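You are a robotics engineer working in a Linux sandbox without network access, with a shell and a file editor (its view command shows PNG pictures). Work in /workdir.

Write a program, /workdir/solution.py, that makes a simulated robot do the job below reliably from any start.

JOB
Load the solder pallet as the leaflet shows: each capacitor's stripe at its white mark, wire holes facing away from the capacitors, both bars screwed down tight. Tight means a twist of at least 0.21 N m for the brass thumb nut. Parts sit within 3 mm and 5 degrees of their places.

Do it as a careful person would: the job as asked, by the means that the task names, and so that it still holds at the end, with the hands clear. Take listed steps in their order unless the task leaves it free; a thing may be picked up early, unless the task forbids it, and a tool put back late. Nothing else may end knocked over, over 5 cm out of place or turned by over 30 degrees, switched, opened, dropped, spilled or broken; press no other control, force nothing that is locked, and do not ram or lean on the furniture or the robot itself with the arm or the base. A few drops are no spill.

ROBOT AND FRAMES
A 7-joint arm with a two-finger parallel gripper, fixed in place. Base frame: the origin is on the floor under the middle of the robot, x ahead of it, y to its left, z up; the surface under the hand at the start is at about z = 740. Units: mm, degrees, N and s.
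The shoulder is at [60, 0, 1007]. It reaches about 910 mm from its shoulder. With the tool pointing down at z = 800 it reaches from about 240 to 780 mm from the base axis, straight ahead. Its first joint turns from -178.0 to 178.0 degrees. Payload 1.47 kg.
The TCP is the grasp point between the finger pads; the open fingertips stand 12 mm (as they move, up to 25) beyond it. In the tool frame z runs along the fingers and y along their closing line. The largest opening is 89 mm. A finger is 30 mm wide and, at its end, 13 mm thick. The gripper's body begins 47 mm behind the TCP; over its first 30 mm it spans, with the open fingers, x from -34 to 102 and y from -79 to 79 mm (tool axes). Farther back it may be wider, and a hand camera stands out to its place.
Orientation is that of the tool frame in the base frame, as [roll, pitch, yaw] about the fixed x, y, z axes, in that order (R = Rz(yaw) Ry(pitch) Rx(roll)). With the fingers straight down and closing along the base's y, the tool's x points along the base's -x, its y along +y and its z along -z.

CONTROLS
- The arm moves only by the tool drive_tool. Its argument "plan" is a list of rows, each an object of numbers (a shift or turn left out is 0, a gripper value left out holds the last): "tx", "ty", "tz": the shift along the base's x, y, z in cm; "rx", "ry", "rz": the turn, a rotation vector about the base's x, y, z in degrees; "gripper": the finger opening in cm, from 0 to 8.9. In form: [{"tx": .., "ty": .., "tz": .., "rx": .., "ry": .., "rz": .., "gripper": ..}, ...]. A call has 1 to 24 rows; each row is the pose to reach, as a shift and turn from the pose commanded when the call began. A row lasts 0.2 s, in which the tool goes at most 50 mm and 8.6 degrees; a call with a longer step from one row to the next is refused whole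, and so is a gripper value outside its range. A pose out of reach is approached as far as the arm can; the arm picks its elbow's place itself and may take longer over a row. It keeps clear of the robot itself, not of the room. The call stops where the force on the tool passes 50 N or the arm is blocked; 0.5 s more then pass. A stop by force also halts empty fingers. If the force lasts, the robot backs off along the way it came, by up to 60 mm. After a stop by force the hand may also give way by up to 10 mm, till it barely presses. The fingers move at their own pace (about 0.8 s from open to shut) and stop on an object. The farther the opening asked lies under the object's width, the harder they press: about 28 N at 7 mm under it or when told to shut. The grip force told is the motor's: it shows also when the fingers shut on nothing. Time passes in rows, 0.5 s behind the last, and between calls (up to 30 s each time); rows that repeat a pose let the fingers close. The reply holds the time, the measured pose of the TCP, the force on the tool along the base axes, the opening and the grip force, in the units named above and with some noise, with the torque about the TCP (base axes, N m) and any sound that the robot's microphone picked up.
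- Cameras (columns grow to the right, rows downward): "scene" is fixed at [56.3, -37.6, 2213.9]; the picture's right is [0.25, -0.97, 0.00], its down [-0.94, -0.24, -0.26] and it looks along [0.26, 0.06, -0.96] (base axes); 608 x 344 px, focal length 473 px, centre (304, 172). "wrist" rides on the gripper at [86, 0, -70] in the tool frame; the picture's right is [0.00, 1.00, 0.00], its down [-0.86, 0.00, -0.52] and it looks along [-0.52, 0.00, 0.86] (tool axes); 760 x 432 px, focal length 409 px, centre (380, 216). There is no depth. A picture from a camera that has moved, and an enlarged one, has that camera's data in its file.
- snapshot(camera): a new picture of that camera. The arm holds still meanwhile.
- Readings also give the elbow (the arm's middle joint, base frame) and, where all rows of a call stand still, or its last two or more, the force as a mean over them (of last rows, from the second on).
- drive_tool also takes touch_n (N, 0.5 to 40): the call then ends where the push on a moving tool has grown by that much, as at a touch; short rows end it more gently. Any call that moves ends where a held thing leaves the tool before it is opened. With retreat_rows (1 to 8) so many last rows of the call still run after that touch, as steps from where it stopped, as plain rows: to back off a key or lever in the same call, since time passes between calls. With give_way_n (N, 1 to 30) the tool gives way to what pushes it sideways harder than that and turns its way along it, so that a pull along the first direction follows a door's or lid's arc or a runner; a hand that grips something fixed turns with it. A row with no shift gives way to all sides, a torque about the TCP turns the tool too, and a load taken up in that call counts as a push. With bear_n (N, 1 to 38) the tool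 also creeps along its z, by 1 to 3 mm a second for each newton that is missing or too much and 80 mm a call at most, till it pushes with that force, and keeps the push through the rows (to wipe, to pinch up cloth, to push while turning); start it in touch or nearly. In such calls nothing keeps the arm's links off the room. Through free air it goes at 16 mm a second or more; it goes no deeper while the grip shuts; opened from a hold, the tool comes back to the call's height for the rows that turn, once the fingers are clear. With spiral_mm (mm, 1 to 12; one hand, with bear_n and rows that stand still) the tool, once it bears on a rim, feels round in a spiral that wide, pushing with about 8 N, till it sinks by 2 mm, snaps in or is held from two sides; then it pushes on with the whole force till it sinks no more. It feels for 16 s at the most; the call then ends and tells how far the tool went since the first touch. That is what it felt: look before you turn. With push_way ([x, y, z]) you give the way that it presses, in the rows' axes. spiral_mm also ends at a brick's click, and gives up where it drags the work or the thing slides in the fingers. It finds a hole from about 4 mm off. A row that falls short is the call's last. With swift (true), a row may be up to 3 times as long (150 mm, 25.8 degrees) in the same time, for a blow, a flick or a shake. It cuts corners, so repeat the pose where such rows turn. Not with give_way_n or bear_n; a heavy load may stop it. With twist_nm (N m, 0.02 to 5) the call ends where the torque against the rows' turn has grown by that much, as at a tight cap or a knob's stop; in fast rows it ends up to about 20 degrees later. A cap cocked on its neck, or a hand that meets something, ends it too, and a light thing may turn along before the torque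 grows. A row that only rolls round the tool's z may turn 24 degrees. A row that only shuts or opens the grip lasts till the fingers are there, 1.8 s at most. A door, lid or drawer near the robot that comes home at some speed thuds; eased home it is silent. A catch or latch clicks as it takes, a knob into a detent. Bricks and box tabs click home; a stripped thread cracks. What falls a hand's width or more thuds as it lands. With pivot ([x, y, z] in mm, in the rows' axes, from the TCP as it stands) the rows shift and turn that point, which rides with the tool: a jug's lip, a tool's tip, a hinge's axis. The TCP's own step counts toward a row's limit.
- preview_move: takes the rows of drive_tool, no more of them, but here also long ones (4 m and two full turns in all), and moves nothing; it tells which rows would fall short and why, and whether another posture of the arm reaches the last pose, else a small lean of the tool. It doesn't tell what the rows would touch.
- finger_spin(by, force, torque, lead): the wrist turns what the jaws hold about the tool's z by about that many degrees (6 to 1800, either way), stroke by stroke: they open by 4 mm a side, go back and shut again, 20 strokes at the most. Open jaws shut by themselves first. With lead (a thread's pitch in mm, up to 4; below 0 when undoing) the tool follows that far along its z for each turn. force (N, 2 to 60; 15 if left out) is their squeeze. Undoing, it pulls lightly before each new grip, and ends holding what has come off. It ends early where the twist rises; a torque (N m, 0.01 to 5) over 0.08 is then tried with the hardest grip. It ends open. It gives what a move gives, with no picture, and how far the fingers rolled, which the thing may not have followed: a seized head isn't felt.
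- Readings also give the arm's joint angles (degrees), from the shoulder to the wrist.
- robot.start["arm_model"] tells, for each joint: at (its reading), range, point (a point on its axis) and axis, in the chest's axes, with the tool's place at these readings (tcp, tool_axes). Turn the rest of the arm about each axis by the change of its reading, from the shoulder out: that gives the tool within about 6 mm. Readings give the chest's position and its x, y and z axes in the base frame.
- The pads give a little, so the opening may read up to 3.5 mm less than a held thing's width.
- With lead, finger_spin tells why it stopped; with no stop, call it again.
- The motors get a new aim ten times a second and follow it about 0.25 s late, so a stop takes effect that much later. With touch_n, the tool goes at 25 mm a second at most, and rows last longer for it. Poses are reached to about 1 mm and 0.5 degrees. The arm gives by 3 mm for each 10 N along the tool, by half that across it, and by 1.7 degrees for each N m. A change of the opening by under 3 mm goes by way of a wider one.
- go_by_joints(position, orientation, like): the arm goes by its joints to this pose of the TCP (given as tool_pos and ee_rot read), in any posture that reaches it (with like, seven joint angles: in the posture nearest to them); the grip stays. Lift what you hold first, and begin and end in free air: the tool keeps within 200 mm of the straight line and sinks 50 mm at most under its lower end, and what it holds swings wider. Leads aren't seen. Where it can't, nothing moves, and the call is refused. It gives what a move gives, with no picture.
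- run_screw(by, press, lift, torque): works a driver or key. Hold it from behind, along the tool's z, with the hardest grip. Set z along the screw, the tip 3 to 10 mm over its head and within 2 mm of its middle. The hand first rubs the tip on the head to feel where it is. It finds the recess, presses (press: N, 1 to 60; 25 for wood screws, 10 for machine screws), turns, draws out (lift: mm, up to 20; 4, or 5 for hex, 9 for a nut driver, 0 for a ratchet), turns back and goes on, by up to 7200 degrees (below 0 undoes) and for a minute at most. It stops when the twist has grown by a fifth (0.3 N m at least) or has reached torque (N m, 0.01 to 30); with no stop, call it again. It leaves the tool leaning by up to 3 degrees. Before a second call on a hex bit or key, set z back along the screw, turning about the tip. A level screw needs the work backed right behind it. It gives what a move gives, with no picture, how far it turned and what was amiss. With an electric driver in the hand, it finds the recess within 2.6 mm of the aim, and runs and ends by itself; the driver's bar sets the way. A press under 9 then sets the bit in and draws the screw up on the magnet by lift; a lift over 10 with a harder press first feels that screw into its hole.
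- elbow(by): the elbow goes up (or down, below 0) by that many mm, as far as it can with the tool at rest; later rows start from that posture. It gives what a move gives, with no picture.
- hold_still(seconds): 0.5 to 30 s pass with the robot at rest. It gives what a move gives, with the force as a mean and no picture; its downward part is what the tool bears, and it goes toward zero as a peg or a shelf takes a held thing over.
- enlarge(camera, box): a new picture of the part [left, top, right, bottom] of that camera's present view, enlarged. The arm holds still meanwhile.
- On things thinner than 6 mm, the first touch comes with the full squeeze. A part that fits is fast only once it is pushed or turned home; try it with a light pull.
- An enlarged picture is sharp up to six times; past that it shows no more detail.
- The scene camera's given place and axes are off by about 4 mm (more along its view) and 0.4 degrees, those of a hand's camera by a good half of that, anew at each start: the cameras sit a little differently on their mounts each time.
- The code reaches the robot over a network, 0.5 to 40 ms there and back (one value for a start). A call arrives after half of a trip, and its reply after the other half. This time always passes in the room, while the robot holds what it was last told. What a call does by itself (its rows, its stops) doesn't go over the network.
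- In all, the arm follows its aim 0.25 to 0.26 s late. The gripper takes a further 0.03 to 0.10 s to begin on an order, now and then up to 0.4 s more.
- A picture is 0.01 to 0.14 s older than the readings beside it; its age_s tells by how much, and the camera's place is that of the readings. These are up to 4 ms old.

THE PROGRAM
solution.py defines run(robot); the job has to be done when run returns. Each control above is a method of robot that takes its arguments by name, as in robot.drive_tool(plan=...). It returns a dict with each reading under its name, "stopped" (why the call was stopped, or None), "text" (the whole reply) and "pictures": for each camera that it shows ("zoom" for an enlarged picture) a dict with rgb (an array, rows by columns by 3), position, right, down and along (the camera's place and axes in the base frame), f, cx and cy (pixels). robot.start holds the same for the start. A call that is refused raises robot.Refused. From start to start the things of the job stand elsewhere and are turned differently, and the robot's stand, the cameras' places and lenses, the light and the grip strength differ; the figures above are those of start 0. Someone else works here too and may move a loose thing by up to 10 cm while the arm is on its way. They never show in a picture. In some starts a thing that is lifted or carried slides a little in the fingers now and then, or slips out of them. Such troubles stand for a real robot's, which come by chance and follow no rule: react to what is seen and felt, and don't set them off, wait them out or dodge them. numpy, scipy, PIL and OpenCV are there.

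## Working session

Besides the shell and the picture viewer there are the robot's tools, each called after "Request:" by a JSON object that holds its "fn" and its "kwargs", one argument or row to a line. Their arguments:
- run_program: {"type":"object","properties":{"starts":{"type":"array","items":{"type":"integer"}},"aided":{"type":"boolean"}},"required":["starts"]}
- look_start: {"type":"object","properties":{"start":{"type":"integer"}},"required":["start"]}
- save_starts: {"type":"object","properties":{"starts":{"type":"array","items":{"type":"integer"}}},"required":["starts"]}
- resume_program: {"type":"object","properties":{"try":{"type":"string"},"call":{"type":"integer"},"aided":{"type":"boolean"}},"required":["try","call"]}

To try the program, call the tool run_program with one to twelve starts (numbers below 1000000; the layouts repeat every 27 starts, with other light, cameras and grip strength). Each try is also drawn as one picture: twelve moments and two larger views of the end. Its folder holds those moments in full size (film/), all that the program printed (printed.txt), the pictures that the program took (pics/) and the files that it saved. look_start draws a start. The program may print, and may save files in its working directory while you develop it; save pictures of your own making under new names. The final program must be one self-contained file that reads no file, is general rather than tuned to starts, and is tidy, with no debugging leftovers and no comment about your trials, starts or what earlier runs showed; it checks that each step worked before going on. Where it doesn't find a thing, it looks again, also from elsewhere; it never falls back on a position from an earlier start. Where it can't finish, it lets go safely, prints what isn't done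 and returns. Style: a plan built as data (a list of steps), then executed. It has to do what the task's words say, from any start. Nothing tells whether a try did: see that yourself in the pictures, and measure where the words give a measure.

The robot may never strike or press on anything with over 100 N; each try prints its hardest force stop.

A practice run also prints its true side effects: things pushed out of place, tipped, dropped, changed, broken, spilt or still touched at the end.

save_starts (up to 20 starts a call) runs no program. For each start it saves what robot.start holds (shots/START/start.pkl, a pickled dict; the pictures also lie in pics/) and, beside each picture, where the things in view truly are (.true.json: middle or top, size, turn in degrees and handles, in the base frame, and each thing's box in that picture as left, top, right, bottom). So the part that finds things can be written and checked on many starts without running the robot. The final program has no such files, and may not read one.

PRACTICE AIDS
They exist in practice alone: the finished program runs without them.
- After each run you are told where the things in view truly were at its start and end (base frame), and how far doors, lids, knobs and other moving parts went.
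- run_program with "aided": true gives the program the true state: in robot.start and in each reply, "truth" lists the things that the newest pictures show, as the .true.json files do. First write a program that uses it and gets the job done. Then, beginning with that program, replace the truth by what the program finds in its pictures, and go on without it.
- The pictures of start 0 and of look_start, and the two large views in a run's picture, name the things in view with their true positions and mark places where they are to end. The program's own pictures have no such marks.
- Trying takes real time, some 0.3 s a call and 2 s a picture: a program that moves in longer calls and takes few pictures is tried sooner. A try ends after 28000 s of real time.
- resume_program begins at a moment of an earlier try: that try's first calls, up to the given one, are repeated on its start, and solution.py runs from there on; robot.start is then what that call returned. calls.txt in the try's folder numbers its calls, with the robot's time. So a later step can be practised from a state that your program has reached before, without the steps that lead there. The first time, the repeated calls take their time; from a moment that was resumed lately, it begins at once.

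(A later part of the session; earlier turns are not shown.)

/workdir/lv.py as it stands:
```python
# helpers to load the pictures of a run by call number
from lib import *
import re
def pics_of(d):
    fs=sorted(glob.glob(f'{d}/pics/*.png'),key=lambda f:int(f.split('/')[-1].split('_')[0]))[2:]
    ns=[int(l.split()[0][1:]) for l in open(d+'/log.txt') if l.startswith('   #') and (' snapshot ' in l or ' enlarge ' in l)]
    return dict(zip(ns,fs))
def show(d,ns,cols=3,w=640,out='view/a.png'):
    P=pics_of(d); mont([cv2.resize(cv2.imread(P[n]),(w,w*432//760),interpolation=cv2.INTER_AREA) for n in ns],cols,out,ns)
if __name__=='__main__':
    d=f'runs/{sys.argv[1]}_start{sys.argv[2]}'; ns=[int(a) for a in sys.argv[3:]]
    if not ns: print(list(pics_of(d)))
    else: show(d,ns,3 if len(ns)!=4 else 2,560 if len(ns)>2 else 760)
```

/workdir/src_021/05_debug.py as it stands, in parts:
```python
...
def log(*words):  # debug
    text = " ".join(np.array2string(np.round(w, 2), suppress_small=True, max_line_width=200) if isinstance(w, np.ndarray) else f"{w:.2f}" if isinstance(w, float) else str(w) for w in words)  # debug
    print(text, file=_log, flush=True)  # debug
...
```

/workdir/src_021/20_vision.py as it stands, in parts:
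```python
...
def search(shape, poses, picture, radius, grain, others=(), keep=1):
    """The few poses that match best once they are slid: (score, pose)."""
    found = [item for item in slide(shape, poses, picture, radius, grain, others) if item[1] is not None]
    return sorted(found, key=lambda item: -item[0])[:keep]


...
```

```bash
cd /workdir && for s in 61 91; do echo == $s; grep -E "^STEP scr|^SPIN|^ROLL|^\[|^  nut|  carrier" runs/024_start$s/log.txt | grep -A22 "STEP scr" | sed 's/the torque against the turn has grown/GROWN/' | cut -c1-190; done
```

```text
== 61
STEP screw down the nut on the left stud
ROLL 0.20 2  turned 48.10 [0.02, -0.02, 0.02, -0.02, 0.01] 20.10 27.50 [-0.2, 0.6, 0.0]
SPIN 1030.00 7 None (426.5 26.7 830.4 | -154.2 lean 0.2)
SPIN 900.00 6 None (427.2 27.0 828.6 | -154.4 lean 0.8)
SPIN 370.00 4 None (426.9 26.8 828.2 | 15.9 lean 0.7)
ROLL 0.20 2 stopped in row 12: the torque grew by the amount a turned 21.70 [-0.03, -0.1, 0.01, -0.03, -0.08] 19.70 27.00 [0.2, 0.5, 0.6]
ROLL 0.22 2 stopped in row 12: the torque grew by the amount a turned 20.50 [-0.03, -0.14, -0.01, -0.08, -0.03] 20.20 27.40 [2.2, 1.1, -0.2]
ROLL 0.24 2 stopped in row 12: the torque grew by the amount a turned 20.60 [-0.15, -0.11, 0.05, -0.11, -0.08] 20.00 27.20 [-1.3, 0.6, -0.9]
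ROLL 0.24 2 stopped in row 12: the torque grew by the amount a turned 21.00 [-0.18, -0.02, 0.03, -0.06, -0.03] 20.50 27.40 [-0.6, 1.0, -0.6]
ROLL 0.26 2 stopped in row 12: the torque grew by the amount a turned 21.40 [-0.08, 0.02, 0.02, -0.02, 0.01] 20.10 27.30 [-0.7, 1.0, -0.4]
ROLL 0.26 2 stopped in row 12: the torque grew by the amount a turned 20.60 [-0.14, -0.04, 0.01, 0.04, -0.14] 20.00 27.00 [-0.3, 0.8, 0.7]
ROLL 0.28 2  turned 48.30 [0.06, 0.01, -0.09, 0.1, -0.08] 20.00 27.10 [0.0, 0.8, 0.2]
ROLL 0.28 2  turned 48.20 [0.01, -0.01, -0.06, -0.08, -0.06] 20.40 27.20 [0.1, 4.3, 0.5]
ROLL 0.30 2 stopped in row 13: the torque grew by the amount a turned 22.90 [-0.1, 0.03, 0.01, 0.03, 0.03] 19.80 27.60 [1.4, 0.6, 0.1]
ROLL 0.33 2  turned 48.10 [-0.03, 0.02, -0.08, 0.0, -0.01] 19.50 27.00 [-0.5, 3.1, 0.4]
  carrier 0.87 [-0.82 -0.01] 0.07
  nut 0.93 [0.09 0.3  0.65]
  carrier 0.84 [ 0.11 -0.1 ] -0.02
STEP screw down the nut on the right stud
ROLL 0.20 2  turned 47.90 [0.02, -0.02, 0.01, -0.02, 0.02] 19.70 26.90 [3.9, 0.4, -0.1]
SPIN 1020.00 7 None (427.7 -110.2 830.0 | -164.7 lean 0.5)
SPIN 900.00 6 None (426.8 -110.7 827.3 | -165.0 lean 0.9)
SPIN 380.00 6 None (427.1 -111.2 827.0 | -78.9 lean 0.5)
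ROLL 0.20 1.40 stopped in row 2: the torque grew by the amount as turned 0.20 [-0.02, 0.1, 0.01, 0.12, 0.06] 19.90 27.60 [0.6, 0.2, 0.0]
ROLL 0.22 1.40 stopped in row 21: the torque grew by the amount a turned 27.20 [-0.12, -0.07, -0.04, 0.01, 0.06] 20.10 27.20 [-0.7, 1.5, -0.1]
ROLL 0.24 1.40 stopped in row 21: the torque grew by the amount a turned 28.10 [-0.02, -0.03, 0.03, 0.01, 0.01] 19.40 27.00 [-0.5, 1.3, 0.4]
ROLL 0.24 1.40 stopped in row 3: the torque grew by the amount as turned 0.60 [0.0, -0.05, 0.02, -0.02, 0.0] 19.90 27.70 [0.4, 1.7, 0.5]
ROLL 0.26 1.40 stopped in row 3: the torque grew by the amount as turned 0.70 [-0.04, 0.0, 0.03, -0.01, 0.04] 19.70 27.80 [-1.0, 1.0, 0.3]
ROLL 0.26 1.40 stopped in row 3: the torque grew by the amount as turned 0.60 [-0.06, -0.02, 0.12, 0.04, 0.03] 19.90 27.60 [0.0, -0.1, -0.3]
ROLL 0.28 1.40 stopped in row 3: the torque grew by the amount as turned 0.40 [-0.03, 0.06, 0.08, 0.17, 0.1] 20.10 27.80 [-0.5, 0.3, -0.3]
ROLL 0.28 1.40 stopped in row 3: the torque grew by the amount as turned 0.60 [-0.03, 0.08, 0.02, 0.09, 0.15] 19.90 27.70 [0.3, 0.1, -0.3]
ROLL 0.30 1.40  turned 33.40 [0.26, 0.22, 0.1, 0.08, 0.03] 19.70 27.80 [0.2, 1.6, 0.5]
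ROLL 0.33 1.40  turned 33.60 [0.26, 0.17, 0.12, 0.16, 0.12] 19.80 27.80 [0.5, 2.1, 0.2]
  carrier 0.84 [-0.18  0.38] -0.12
  nut 0.95 [0.06 0.16 0.6 ]
== 91
STEP screw down the nut on the left stud
ROLL 0.20 2  turned 48.00 [0.0, 0.03, 0.04, 0.05, 0.05] 21.80 27.10 [1.4, -0.8, -0.4]
SPIN 1020.00 7 None (426.9 226.8 831.9 | -116.5 lean 0.1)
SPIN 900.00 6 None (427.0 227.5 828.8 | -116.6 lean 0.4)
SPIN 380.00 6 None (427.6 227.8 829.8 | -87.3 lean 0.1)
ROLL 0.20 2 stopped in row 14: the torque grew by the amount a turned 24.40 [-0.08, -0.02, -0.06, -0.05, -0.07] 22.50 27.10 [0.9, 0.3, 0.3]
ROLL 0.22 2 stopped in row 14: the torque grew by the amount a turned 25.70 [-0.06, 0.02, 0.0, 0.05, -0.05] 22.10 27.20 [0.3, -0.3, 0.1]
ROLL 0.24 2 stopped in row 14: the torque grew by the amount a turned 25.10 [-0.04, -0.16, 0.03, -0.08, -0.03] 22.10 27.10 [-0.2, 0.7, -0.6]
ROLL 0.24 2 stopped in row 15: the torque grew by the amount a turned 25.20 [-0.08, -0.1, 0.0, -0.07, 0.0] 21.80 27.40 [-0.5, 0.6, 0.5]
ROLL 0.26 2 stopped in row 15: the torque grew by the amount a turned 26.00 [-0.06, -0.08, 0.0, 0.09, 0.02] 21.70 27.30 [0.7, 1.0, 0.2]
ROLL 0.26 2  turned 48.10 [0.0, -0.09, 0.05, -0.01, 0.01] 21.70 27.60 [0.2, 0.1, -0.2]
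ROLL 0.28 2 stopped in row 15: the torque grew by the amount a turned 27.40 [-0.02, -0.01, -0.06, 0.02, 0.13] 22.10 27.30 [0.4, 0.3, -0.3]
ROLL 0.28 2  turned 48.10 [0.08, 0.01, 0.08, -0.01, -0.05] 21.30 27.70 [0.1, 1.3, 0.1]
ROLL 0.30 2  turned 47.90 [-0.03, 0.09, -0.09, 0.01, 0.04] 21.30 27.90 [0.2, -0.2, -0.6]
ROLL 0.33 2  turned 47.80 [-0.02, -0.07, -0.06, -0.03, -0.1] 22.20 27.50 [-0.7, 1.8, -0.2]
  carrier 0.83 [-0.89  0.31] 0.03
  nut 0.92 [-0.17  0.02  0.39]
  carrier 0.84 [-0.02 -0.05] 0.02
STEP screw down the nut on the right stud
ROLL 0.20 2  turned 47.60 [0.04, 0.01, 0.01, 0.02, 0.01] 21.80 27.80 [3.3, 3.6, -1.6]
SPIN 1030.00 7 None (426.7 88.8 831.6 | -144.5 lean 0.8)
SPIN 900.00 6 None (428.1 89.5 829.1 | -144.6 lean 1.2)
SPIN 370.00 4 None (426.0 88.6 828.5 | 25.6 lean 1.2)
ROLL 0.20 1.40 stopped in row 11: the torque grew by the amount a turned 13.50 [-0.17, -0.06, -0.12, 0.03, -0.06] 21.80 27.10 [0.8, 0.9, 0.2]
ROLL 0.22 1.40 stopped in row 12: the torque grew by the amount a turned 14.80 [-0.07, -0.01, -0.04, 0.02, 0.0] 22.10 27.00 [0.4, 0.8, 0.4]
ROLL 0.24 1.40 stopped in row 12: the torque grew by the amount a turned 14.30 [-0.1, -0.09, 0.0, -0.04, 0.03] 21.80 27.20 [0.4, -0.2, 1.0]
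ROLL 0.24 1.40 stopped in row 12: the torque grew by the amount a turned 15.80 [0.05, -0.04, 0.06, 0.05, 0.03] 22.00 27.30 [-0.7, 0.2, -0.1]
ROLL 0.26 1.40 stopped in row 12: the torque grew by the amount a turned 15.00 [-0.13, -0.05, -0.01, -0.01, -0.04] 22.00 27.10 [0.4, 1.6, 1.0]
ROLL 0.26 1.40 stopped in row 12: the torque grew by the amount a turned 15.40 [-0.02, -0.08, 0.01, 0.01, -0.01] 21.90 27.20 [-0.3, 0.6, 0.2]
ROLL 0.28 1.40 stopped in row 13: the torque grew by the amount a turned 15.90 [-0.06, -0.04, -0.01, -0.01, -0.08] 22.50 27.30 [-0.1, 1.5, -0.1]
ROLL 0.28 1.40  turned 33.30 [0.06, 0.12, 0.05, 0.0, 0.02] 21.90 28.00 [-0.7, -0.7, -0.4]
ROLL 0.30 1.40 stopped in row 13: the torque grew by the amount a turned 16.90 [-0.06, -0.01, -0.01, -0.12, -0.09] 21.90 27.30 [-0.3, 1.8, -0.6]
ROLL 0.33 1.40  turned 33.50 [0.11, 0.06, -0.05, 0.03, -0.01] 21.80 28.30 [0.8, 0.7, -0.5]
  carrier 0.84 [-0.37 -0.04] -0.09
  nut 0.93 [-0.22 -0.05  0.36]
```

```bash
cd /workdir && python - <<'E'
import glob,re
import numpy as np
for f in sorted(glob.glob('runs/01[89]*/log.txt')+glob.glob('runs/02[01]*/log.txt')):
    L=open(f).read().splitlines(); st=''
    for i,l in enumerate(L):
        if l.startswith('STEP'): st=l
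        if l.startswith('TROUBLE') and 'held thing left' in l:
            c=[x for x in L[:i] if x.startswith('   #')]
            p=re.search(r'\((.*?)\|(.*?)\)',c[-1]); p0=re.search(r'\((.*?)\|(.*?)\)',c[-2])
            kind=st.split()[3]; kind='relay' if kind in('blue','black') else kind
            nx=next((x for x in L[i:i+140] if x.startswith('  examine') and kind in x and float(re.search(r' (\d\.\d\d) \(',x)[1])>.3),None) if kind else None
            P=np.array(p[1].split(),float); P0=np.array(p0[1].split(),float)
            q=re.search(r'\((.*?)\|(.*?)\)',nx) if nx else None
            row=re.search(r'drive_tool (\d+).*row (\d+)',c[-1])
            print(f.split('/')[1][:14].ljust(13),kind[:5].ljust(5),'from',P0.round(),'stop',P.round(),'row',row[2] if row else '','/',row[1] if row else '','found',np.array(q[1].split(),float).round() if q else None,q[2].split()[-1] if q else '', 'thud' if 'thud' in c[-1] else '')
E
python - <<'E'
import glob,re,collections
import numpy as np
D=collections.defaultdict(list)
for f in glob.glob('/workdir/runs/02[01]*/log.txt'):
    for l in open(f):
        if l.startswith('STEP'): st=' '.join(l.split()[1:4])
        if l.startswith('  carrier') and not('021_start61' in f and 'check' in st): D[st].append(float(l.split()[1]))
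for k,v in D.items(): print(k,len(v),np.percentile(v,(0,5,50,95)).round(2))
E
```

```text
018_start30   board from [ 365. -439.  786.] stop [420.  -2. 814.] row 17 / 18 found [ 406. -114.  740.] 0.0 
018_start30   relay from [ 357. -462.  784.] stop [ 459. -174.  862.] row 12 / 21 found [ 409. -359.  740.] 0.0 
018_start30   capac from [ 358. -467.  787.] stop [436. -55. 836.] row 14 / 18 found [ 386. -245.  751.] 90.0 
018_start30   capac from [ 358. -255.  856.] stop [ 363. -439.  850.] row 18 / 21 found None  
018_start44   board from [ 398. -431.  783.] stop [ 374. -328.  859.] row 7 / 17 found [ 400. -431.  740.] 0.0 
018_start44   relay from [531. 405. 785.] stop [487. 197. 863.] row 11 / 24 found [515. 343. 752.] 0.0 
018_start44   termi from [218.  46. 859.] stop [ 340. -465.  810.] row 19 / 19 found [620.  78. 740.] 0.0 
019_start60   termi from [665. 127. 782.] stop [598. 134. 828.] row 17 / 24 found [640. 117. 740.] 0.0 
019_start60   termi from [681. 415. 778.] stop [520.  82. 855.] row 18 / 24 found [261. 524. 740.] 0.0 
019_start61   relay from [ 320. -519.  784.] stop [ 391. -280.  860.] row 14 / 24 found [ 346. -403.  740.] 0.0 thud
019_start61   relay from [536. 376. 785.] stop [520. 211. 863.] row 12 / 24 found [513. 438. 740.] 0.0 
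019_start61   relay from [ 414. -310.  858.] stop [ 319. -501.  857.] row 9 / 14 found [ 311. -432.  740.] 0.0 
019_start71   termi from [351. 421. 781.] stop [319.  81. 829.] row 16 / 24 found [326. 204. 752.] 0.0 
019_start71   bar   from [ 682. -299.  775.] stop [ 665. -284.  890.] row 8 / 24 found [ 682. -262.  740.] 0.0 
019_start73   board from [ 558. -184.  784.] stop [570. -88. 859.] row 9 / 17 found [ 558. -180.  740.] 0.0 
019_start73   board from [ 558. -182.  785.] stop [582.  -4. 834.] row 15 / 17 found [577. -41. 751.] 0.0 
019_start73   relay from [645. 511. 782.] stop [630. 414. 859.] row 9 / 24 found [656. 476. 765.] 90.0 
019_start73   relay from [ 365. -247.  833.] stop [430. -71. 835.] row 19 / 24 found [ 411. -125.  740.] 0.0 
019_start73   termi from [608. -83. 859.] stop [ 529. -274.  858.] row 14 / 24 found [ 574. -207.  740.] 0.0 thud
019_start73   termi from [ 574. -206.  781.] stop [484.  14. 828.] row 13 / 20 found [ 528. -100.  740.] 0.0 
019_start76   board from [ 483. -561.  785.] stop [ 482. -488.  861.] row 8 / 24 found [ 485. -561.  740.] 0.0 
019_start76   board from [ 417. -517.  785.] stop [ 423. -487.  861.] row 7 / 24 found [ 419. -515.  740.] 0.0 
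019_start76   relay from [ 393. -480.  785.] stop [ 460. -128.  832.] row 17 / 23 found [ 429. -254.  740.] 0.0 
019_start76   termi from [694. 320. 799.] stop [655. 242. 864.] row 9 / 24 found [701. 309. 759.] 90.0 
020_start86   board from [ 381. -335.  786.] stop [ 532. -150.  853.] row 15 / 18 found [ 419. -350.  740.] 0.0 
020_start86   board from [ 423. -349.  783.] stop [ 516. -184.  861.] row 17 / 23 found [ 473. -251.  740.] 0.0 
020_start86   board from [ 424. -360.  783.] stop [ 431. -344.  860.] row 8 / 24 found [ 421. -358.  740.] 0.0 
020_start86   board from [ 423. -358.  785.] stop [ 442. -324.  862.] row 8 / 23 found [ 421. -357.  740.] 0.0 
020_start86   board from [ 504. -482.  784.] stop [ 451. -178.  860.] row 16 / 24 found [ 472. -304.  740.] 0.0 
020_start89   termi from [685. 263. 795.] stop [606. 178. 859.] row 13 / 24 found [615. 323. 752.] 0.0 
020_start89   termi from [ 472. -252.  780.] stop [ 466. -260.  856.] row 9 / 22 found [ 509. -326.  740.] 0.0 
020_start89   termi from [ 500. -312.  779.] stop [ 480. -273.  826.] row 11 / 17 found [ 509. -326.  740.] 0.0 
020_start89   bar   from [ 756. -368.  778.] stop [ 574. -360.  822.] row 11 / 18 found [ 699. -384.  740.] 0.0 
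020_start90   board from [ 431. -403.  784.] stop [ 440. -332.  835.] row 7 / 20 found [ 432. -398.  740.] 0.0 
020_start91   board from [ 313. -120.  783.] stop [486.  51. 806.] row 18 / 18 found [486.  58. 751.] 0.0 
020_start91   relay from [291. 555. 785.] stop [418. 245. 861.] row 22 / 24 found [335. 339. 752.] 0.0 
020_start91   relay from [ 472. -249.  784.] stop [373.  87. 863.] row 18 / 22 found [ 359. -169.  740.] 0.0 
020_start91   parts from [ 466. -252.  781.] stop [ 427. -119.  829.] row 10 / 23 found None  
020_start94   relay from [705.  75. 785.] stop [695.  72. 861.] row 8 / 24 found [ 421. -330.  740.] 0.0 
020_start94   capac from [560. 211. 797.] stop [559. 112. 834.] row 8 / 22 found [560. 210. 752.] 0.0 
020_start94   bar   from [ 730. -393.  783.] stop [ 457. -427.  830.] row 14 / 19 found [ 591. -407.  740.] 0.0 
021_start104  board from [ 450. -391.  784.] stop [ 429. -299.  864.] row 9 / 22 found [ 447. -387.  740.] 0.0 
021_start111  relay from [ 519. -138.  858.] stop [ 507. -168.  858.] row 3 / 12 found [ 505. -122.  740.] 0.0 
021_start111  capac from [521. 228. 790.] stop [517. 187. 864.] row 7 / 24 found [497. 231. 751.] 90.0 
021_start112  bar   from [ 619. -333.  774.] stop [ 591. -244.  835.] row 9 / 19 found [ 629. -336.  740.] 0.0 
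021_start130  board from [ 541. -272.  783.] stop [ 550. -220.  859.] row 8 / 21 found [ 544. -271.  740.] 0.0 
021_start130  relay from [471. 408. 786.] stop [473. 352. 858.] row 8 / 24 found [496. 534. 770.] 0.0 
021_start130  capac from [584. 133. 792.] stop [ 477. -282.  815.] row 24 / 24 found None  thud
021_start61   termi from [507. 273. 794.] stop [507. 273. 858.] row 4 / 4 found [535. 265. 772.] 0.0 
021_start61   thumb from [662. -89. 780.] stop [575. -98. 857.] row 12 / 24 found [642. -98. 740.] 0.0 
put a board 99 [0.68 0.74 0.81 0.86]
put a blue 64 [0.61 0.63 0.87 0.9 ]
put a black 55 [0.77 0.82 0.88 0.9 ]
put a capacitor 108 [0.78 0.8  0.86 0.9 ]
put a terminal 127 [0.78 0.8  0.87 0.9 ]
put a bar 50 [0.68 0.74 0.82 0.85]
put a thumb 48 [0.72 0.76 0.82 0.86]
screw down the 45 [0.67 0.72 0.79 0.84]
check the parts 6 [0.82 0.82 0.86 0.89]
```

```bash
cd /workdir && cat src/20_vision.py
```

```text
def finger_shape(gap):
    shape = Shape(50, -99)
    for side in (-1, 1):
        shape.box(0, side * (gap / 2 + 7.5), 33, 14.5, -45, fingertip(gap) + 0.5, False)
        shape.box(0, side * (gap / 2 + 16), 36, 30, -45, fingertip(gap) - 33, False)
    return shape


class Picture:
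    """A picture with its camera's pose, and the hand as it stood when it was taken."""

    def __init__(self, data, tool, gap):
        self.rgb = cv2.GaussianBlur(np.asarray(data["rgb"], np.float32), (0, 0), 0.6)
        self.f, self.centre = data["f"], np.array([data["cx"], data["cy"]]) - 0.5
        self.told = shift(*data["position"])
        self.told[:3, :3] = Rotation.from_matrix(np.stack([data["right"], data["down"], data["along"]], 1)).as_matrix()
        self.reading, self.fingers = tool, finger_shape(gap)
        self.camera, self.tool = self.told, tool
        self.grey = np.full(3, 110.0)

    @property
    def eye(self):
        return self.camera[:3, 3]

    def project(self, points):
        local = carry(inverse(self.camera), points)
        return self.centre + self.f * local[..., :2] / np.maximum(local[..., 2:], 1.0)

    def on_level(self, pixels, z):
        """The points at height z that these pixels show."""
        flat = (np.asarray(pixels, float) - self.centre) / self.f
        rays = np.concatenate([flat, np.ones_like(flat[..., :1])], -1) @ self.camera[:3, :3].T
        return self.eye + rays * (z - self.eye[2]) / rays[..., 2:]

    def scale(self, points):
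        """Pixels for each mm at these points."""
        return self.f / np.maximum((np.asarray(points) - self.eye) @ self.camera[:3, 2], 1.0)

    def shows(self, points, others=()):
        """Which points lie in the picture, hidden by neither the fingers nor the other things."""
        if others is None:
            return np.ones(len(points), bool)
        pixels = self.project(points)
        seen = ((pixels > 3) & (pixels < np.array(self.rgb.shape[1::-1]) - 4)).all(1)
        for shape, pose in [(self.fingers, self.tool), *others]:
            back = inverse(pose)
            seen[seen] = ~shape.hides(carry(back, points[seen]), carry(back, self.eye), 0.3)
        return seen

    def clear_of(self, others):
        """A mask of the picture without the fingers and the other things."""
        mask = np.ones(self.rgb.shape[:2], np.float32)
        for shape, pose in [(self.fingers, self.tool), *others]:
            for solid in (solid for solid in shape.solids if solid[:, 2].max() > shape.deck):
                pixels = self.project(carry(pose, solid)).clip(-2e4, 2e4)
                cv2.fillConvexPoly(mask, cv2.convexHull(np.rint(pixels).astype(np.int32)), 0)
        return cv2.erode(mask, np.ones((3, 3)))

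    def colours_at(self, pixels):
        pixels = np.asarray(pixels, np.float32)
        flat = pixels.reshape(len(pixels), -1, 2)
        values = cv2.remap(self.rgb, flat, None, cv2.INTER_LINEAR, borderMode=cv2.BORDER_REPLICATE)
        return values.reshape(*pixels.shape[:-1], 3)

    def edges_of(self, shape, pose, others=()):
        """The visible edge points of a thing (base frame) and their normals in the picture."""
        eye = carry(inverse(pose), self.eye)
        points, tangents = shape.edges_from(eye)
        keep = ~shape.hides(points, eye)
        points, tangents = carry(pose, points[keep]), tangents[keep] @ pose[:3, :3].T
        along = self.project(points + tangents) - self.project(points)
        keep = self.shows(points, others) & (np.linalg.norm(along, axis=1) > 0.3 * self.scale(points))
        return points[keep], unit(along[keep])[:, ::-1] * [-1, 1]

    def spots_of(self, shape, pose, others=()):
        """The coloured spots of a thing that are seen, and not just grazed (base frame), and their colours."""
        eye = carry(inverse(pose), self.eye)
        keep = ~shape.hides(shape.spots + 2 * unit(eye - shape.spots), eye, 0.5)
        points, colours = carry(pose, shape.spots[keep]), shape.colours[keep]
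        keep = self.shows(points, others)
        return points[keep], colours[keep]


def steps_across(picture, points, normals, reach):
    """For each edge point the four plainest colour steps along its normal: offsets (mm), strengths."""
    scale = picture.scale(points)
    stride = max(0.7, reach * float(np.median(scale)) / 18)
    half = int(reach * np.median(scale) / stride) + 4
    offsets = np.arange(-half, half + 1) * stride
    sideways = np.linspace(-1, 1, 5)[:, None] * np.clip(0.4 * scale, 1.0, 3.0)[:, None, None] * (normals[:, None, ::-1] * [-1, 1])
    pixels = (picture.project(points)[:, None, None] + offsets[:, None, None] * normals[:, None, None] + sideways[:, None])
    profile = picture.colours_at(pixels).mean(2)
    step = np.linalg.norm(profile[:, 2:] - profile[:, :-2], axis=2) / (2 * min(stride, 1.5))
    step /= profile[:, 1:-1].mean(2) + 0.5 * picture.grey.mean()
    before, peak, after = step[:, :-2], step[:, 1:-1], step[:, 2:]
    place = offsets[2:-2] + stride * (0.5 * (after - before) / (2 * peak - before - after + 1e-9)).clip(-1, 1)
    strength = np.where((peak >= before) & (peak > after), peak ** 2 / (peak ** 2 + 0.035 ** 2), 0)
    best = np.argsort(-strength, 1)[:, :4]
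    return np.take_along_axis(place, best, 1) / scale[:, None], np.take_along_axis(strength, best, 1)


def sight_normals(picture, points, normals):
    """The directions in the room in which a shift of a point moves it along its normal in the picture."""
    flat = (picture.project(points) - picture.centre) / picture.f
    return np.column_stack([normals, -(normals * flat).sum(1)]) @ picture.camera[:3, :3].T


def solve_steps(jacobian, offsets, strengths, start, spread, widths):
    """The change of the unknowns that lays the edges on the colour steps, narrowing in on them."""
    change = np.zeros(len(spread))
    prior = np.diag(1 / np.maximum(spread, 1e-4) ** 2)
    for width in widths:
        misses = offsets - (jacobian @ change)[:, None]
        weights = strengths * np.exp(-0.5 * (misses / width) ** 2)
        weights /= weights.sum(1, keepdims=True) + 0.25
        weighted = jacobian.T / (8 * width ** 2)
        change += np.linalg.solve((weighted * weights.sum(1)) @ jacobian + prior,
                                  weighted @ (weights * misses).sum(1) - prior @ (start + change))
    return change


FLAT = (5, 5, 0, 0, 0, 10)
FREE = (5, 5, 5, 10, 10, 10)


def refine(shape, pose, pictures, spread=FLAT, axes=np.eye(3), reach=2.0, others=()):
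    """Fits a pose to the edges; spread tells how far it may shift along and turn about the axes."""
    spread, total = np.array(spread, float), np.zeros(6)
    for reach in (reach, reach / 2, reach / 3):
        pivot = carry(pose, shape.middle)
        rows, finest = [], 0.12
        for picture in pictures:
            points, normals = picture.edges_of(shape, pose, others)
            if len(points) >= 8:
                sight = sight_normals(picture, points, normals)
                jacobian = np.hstack([sight @ axes, np.radians(np.cross(points - pivot, sight) @ axes)])
                rows.append((jacobian, *steps_across(picture, points, normals, reach)))
                finest = max(finest, 0.8 / picture.scale(pivot))
        if not rows:
            break
        widths = np.geomspace(max(reach / 2, finest), max(reach / 5, finest), 8)
        change = solve_steps(*map(np.vstack, zip(*rows)), total, spread, widths)
        pose = shift(*axes @ change[:3]) @ turned_about(pose, pivot, axes @ change[3:])
        total += change
    return pose


def edge_agreement(shape, pose, pictures, others=()):
    """How well the pictures bear out a pose by its edges, 0 to 1."""
    edges = []
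    for picture in pictures:
        points, normals = picture.edges_of(shape, pose, others)
        if len(points):
            width = np.maximum(0.4, 1.1 / picture.scale(points))[:, None]
            offsets, strengths = steps_across(picture, points, normals, 1.5 * float(width.mean()))
            edges.extend((strengths * np.exp(-0.5 * (offsets / width) ** 2)).max(1))
    return float(np.mean(edges)) if len(edges) > 15 else 0.0


def colour_agreement(shape, pose, pictures, others=()):
    spots = []
    for picture in pictures:
        points, colours = picture.spots_of(shape, pose, others)
        for colour in set(colours):
            spots.extend(likeness(picture.colours_at(picture.project(points[colours == colour])), colour, picture.grey))
    return float(np.mean(spots)) if len(spots) > 3 else 0.0


def score_of(shape, pose, pictures, others=(), glare=0.0):
    """Edges and colours together; glare is the share of the colours that is taken on trust."""
    return edge_agreement(shape, pose, pictures, others) * (glare + (1 - glare) * colour_agreement(shape, pose, pictures, others))


def slide(shape, poses, picture, radius, grain, others=()):
    """Slides each pose up to radius over the picture, in steps of about grain, to where it matches best."""
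    middle = carry(poses[0], shape.middle)
    zoom = min(1.0, 1 / (grain * picture.scale(middle)))
    span = int(radius * picture.scale(middle) * zoom) + 1
    outline = picture.project(np.vstack([carry(pose, np.vstack([shape.points, shape.spots])) for pose in poses]))
    size = np.array(picture.rgb.shape[1::-1])
    corner = np.floor(np.maximum(outline.min(0), -size) * zoom).astype(int) - span - 4
    extent = np.ceil(np.minimum(outline.max(0), 2 * size) * zoom).astype(int) + span + 5 - corner
    if extent.min() < 2 * span + 2:
        return [(0.0, None)] * len(poses)
    warp = np.array([[zoom, 0, -corner[0]], [0, zoom, -corner[1]]], float)
    smooth = cv2.GaussianBlur(picture.rgb, (0, 0), 0.4 / zoom) if zoom < 0.8 else picture.rgb
    rgb = cv2.warpAffine(smooth, warp, tuple(map(int, extent)), borderMode=cv2.BORDER_REPLICATE)
    inside = cv2.warpAffine(picture.clear_of(others), warp, tuple(map(int, extent)))
    dx, dy = (cv2.Sobel(rgb, -1, *order) / 8 for order in ((1, 0), (0, 1)))
    light = (rgb.mean(2) + 0.5 * picture.grey.mean()) ** 2
    xx, xy, yy = ((a * b).sum(2) / light for a, b in ((dx, dx), (dx, dy), (dy, dy)))
    maps = {}
    for way in range(12):
        c, s = np.cos(way * np.pi / 12), np.sin(way * np.pi / 12)
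        share = (c * c * xx + 2 * c * s * xy + s * s * yy) / (xx + yy + 1e-9)
        strength = (share ** 4 * (xx + yy) / (xx + yy + 0.05 ** 2)).astype(np.float32)
        maps[way] = (strength - 0.6 * cv2.GaussianBlur(strength, (0, 0), 3)) * inside
    for colour in set(shape.colours):
        maps[colour] = likeness(rgb, colour, picture.grey) * inside

    def summed(points, keys):
        total, count = np.zeros((2 * span + 1,) * 2, np.float32), 1e-9
        for (u, v), key in zip(np.rint(picture.project(points) * zoom).astype(int) - corner - span, keys):
            if 0 <= u < extent[0] - 2 * span and 0 <= v < extent[1] - 2 * span:
                total += maps[key][v:v + 2 * span + 1, u:u + 2 * span + 1]
                count += 1
        return total / count

    def matched(pose):
        points, normals = picture.edges_of(shape, pose, None)
        if len(points) < 12:
            return 0.0, None
        few = slice(None, None, len(points) // 300 + 1)
        ways = np.rint(np.arctan2(normals[:, 1], normals[:, 0]) * 12 / np.pi).astype(int) % 12
        scores = summed(points[few], ways[few]) + 0.5 * summed(*picture.spots_of(shape, pose, None))
        v, u = np.unravel_index(scores.argmax(), scores.shape)
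        middle = carry(pose, shape.middle)
        moved = picture.on_level(picture.project(middle) + np.array([u - span, v - span]) / zoom, middle[2])
        return float(scores[v, u]), shift(*moved - middle) @ pose

    return [matched(pose) for pose in poses]


def search(shape, poses, picture, radius, grain, others=(), keep=1):
    """The few poses that match best once they are slid: (score, pose)."""
    found = [item for item in slide(shape, poses, picture, radius, grain, others) if item[1] is not None]
    return sorted(found, key=lambda item: -item[0])[:keep]


def calibrate(shape, pose, pictures):
    """How the camera really sits on its mount, the pose of a thing that all pictures show, and each one's miss."""
    def poses(values):
        return shift(*values[:3]) @ spin(values[3:6]), shift(*values[6:8]) @ pose @ turn("z", values[8])

    def misses(values):
        mount, thing = poses(values)
        for picture, camera in zip(pictures, cameras):
            picture.camera = camera @ mount
        return [((picture.project(carry(thing, points)) - pixels) / scale).ravel() / np.sqrt(len(points))
                for picture, (points, pixels, scale) in zip(pictures, seen)]

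    def residuals(values):
        return np.concatenate([values[:6] / [3, 3, 3, 0.25, 0.25, 0.25], *(miss / doubt for miss, doubt in zip(misses(values), doubts))])

    values, cameras = np.zeros(9), [picture.camera for picture in pictures]
    for radius in (14, 0):
        seen, doubts = [], np.ones(len(pictures))
        for picture in pictures:
            fitted = poses(values)[1]
            if radius:
                fitted = search(shape, [shift(z=z) @ fitted for z in (-3, 0, 3)], picture, radius, 1.2)[0][1]
            for reach in (2.5, 1.5):
                fitted = refine(shape, fitted, [picture], (3, 3, 3, 0.5, 0.5, 0.7), reach=reach)
            points = picture.edges_of(shape, fitted)[0][::5]
            seen.append((carry(inverse(fitted), points), picture.project(points), picture.scale(points)[:, None]))
        for _ in range(4):
            values = least_squares(residuals, values).x
            doubts = np.hypot(0.2, 0.6 * np.array([norm(miss) for miss in misses(values)]))
    return *poses(values), [norm(miss) for miss in misses(values)]


def stripe_in(picture, pose):
    """Finds both edges of the stripe on an upright capacitor's rim: (their contrast, the pose turned to suit)."""
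    rings = np.array([circle(0, 0, radius, 30, 720) for radius in (8.9, 9.3, 9.7)])
    light = picture.colours_at(picture.project(carry(pose, rings)))[..., 1:].mean((0, 2))
    slope = gaussian_filter1d(np.log(light + 0.2 * picture.grey.mean()), 4, order=1, mode="wrap")
    rising, falling = np.roll(slope, STRIPE_WIDTH), -np.roll(slope, -STRIPE_WIDTH)
    contrast = np.minimum(rising, falling)
    near = contrast.argmax() + np.arange(-10, 11)
    middle = np.mean([near[edge[near % 720].argmax()] for edge in (rising, falling)])
    return 10 * float(contrast.max()), pose @ turn("z", middle / 2 + 90)
```

```bash
cd /workdir && cat t9.py; for f in runs/021_start*/log.txt; do grep -n -B1 -E "^  carrier 0\.[0-6]" $f | grep -v "^--" | cut -c1-110 | head -8 | sed "s|^|${f:9:8} |"; done | head -40; grep -h "follow" runs/021_start*/log.txt | awk '{print $2,$3}' | sort | awk '{a[$1]=a[$1]" "$2} END{for(k in a){n=split(a[k],v," "); print k,n,v[1],v[2],v[3],v[int(n/20)+1],v[int(n/2)]}}'; ls runs/021_start61/pics | wc -l
```

```text
from lv import *
import re
def setup(run,s):
    d=f'runs/{run}_start{s}'; L=open(d+'/log.txt').read()
    m=re.search(r'^mount \[(.*?)\] \[(.*?)\] \[(.*?)\] \((.*?)\| (\S+)',L,re.M); v=[np.array(g.split(),float) for g in m.groups()]
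    grey=np.array(re.findall(r'^pallet .*\[(.*?)\]$',L,re.M)[-1].split(),float)
    X=shift(*v[1])@spin(v[2]); P=pics_of(d)
    def pic(n,gap=88.5):
        p=load(P[n],X,gap,grey); p.camera=shift(*-v[0])@p.camera; p.tool=shift(*-v[0])@p.tool; return p
    return pic,P,shift(*v[3])@turn('z',v[4][0]),L
if __name__=='__main__':
  ims=[]
  for s in (44,49):
    pic,P,pal,L=setup('018',s)
    m=re.findall(r'fixture False \S+ \((.*?)\| (\S+)',L)[-1]; T=shift(*map(float,m[0].split()))@turn('z',float(m[1]))@turn('x',60)
    u,v=np.meshgrid(np.arange(-220,220,.6),np.arange(200,-10,-.6)); pts=carry(T,np.stack([u,v,0*u],-1))
    best=np.zeros(u.shape+(3,),np.float32)
    for n in list(P)[2:6]:
        p=pic(n); ok=p.shows(pts.reshape(-1,3)).reshape(u.shape); c=p.colours_at(p.project(pts)); best[ok]=c[ok]
    im=best[:,:,::-1].astype(np.uint8).copy()
    for x in range(-200,201,50): cv2.putText(im,str(x),(int((x+220)/.6)-10,345),0,.4,(255,0,255)); cv2.line(im,(int((x+220)/.6),325),(int((x+220)/.6),335),(255,0,255))
    for y in range(0,200,25): cv2.putText(im,'-'+str(y),(0,int((200-y)/.6)+4),0,.4,(255,0,255))
    ims.append(im)
  cv2.imwrite('view/a.png',np.hstack(ims))
start61/ 1122-   #743 None snapshot 0  (421.5 -110.5 894.7 | -19.3 lean 0.7) gap 42.30 F None q [0]   
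start61/ 1123:  carrier 0.67 [-2.38  0.64] -0.43
start61/ 1133-   #747 None snapshot 0  (504.1 -49.3 850.7 | -91.1 lean 0.1) gap 60.60 F None q [0]   
start61/ 1134:  carrier 0.62 [-1.16 -0.23] -0.61
start61/ 1142-   #750 None snapshot 0  (499.8 -186.8 850.1 | -90.5 lean 0.4) gap 60.60 F None q [0]   
start61/ 1143:  carrier 0.60 [0.7 0.7] -1.17
start61/ 1156-   #759 None snapshot 0  (504.9 -190.3 811.8 | -30.9 lean 0.4) gap 21.50 F None q [0]   
start61/ 1157:  carrier 0.60 [0.01 0.07] -0.24
True 216 0.78 0.78 0.78 0.80 0.83
False 98 0.80 0.80 0.81 0.81 0.86
1272
```

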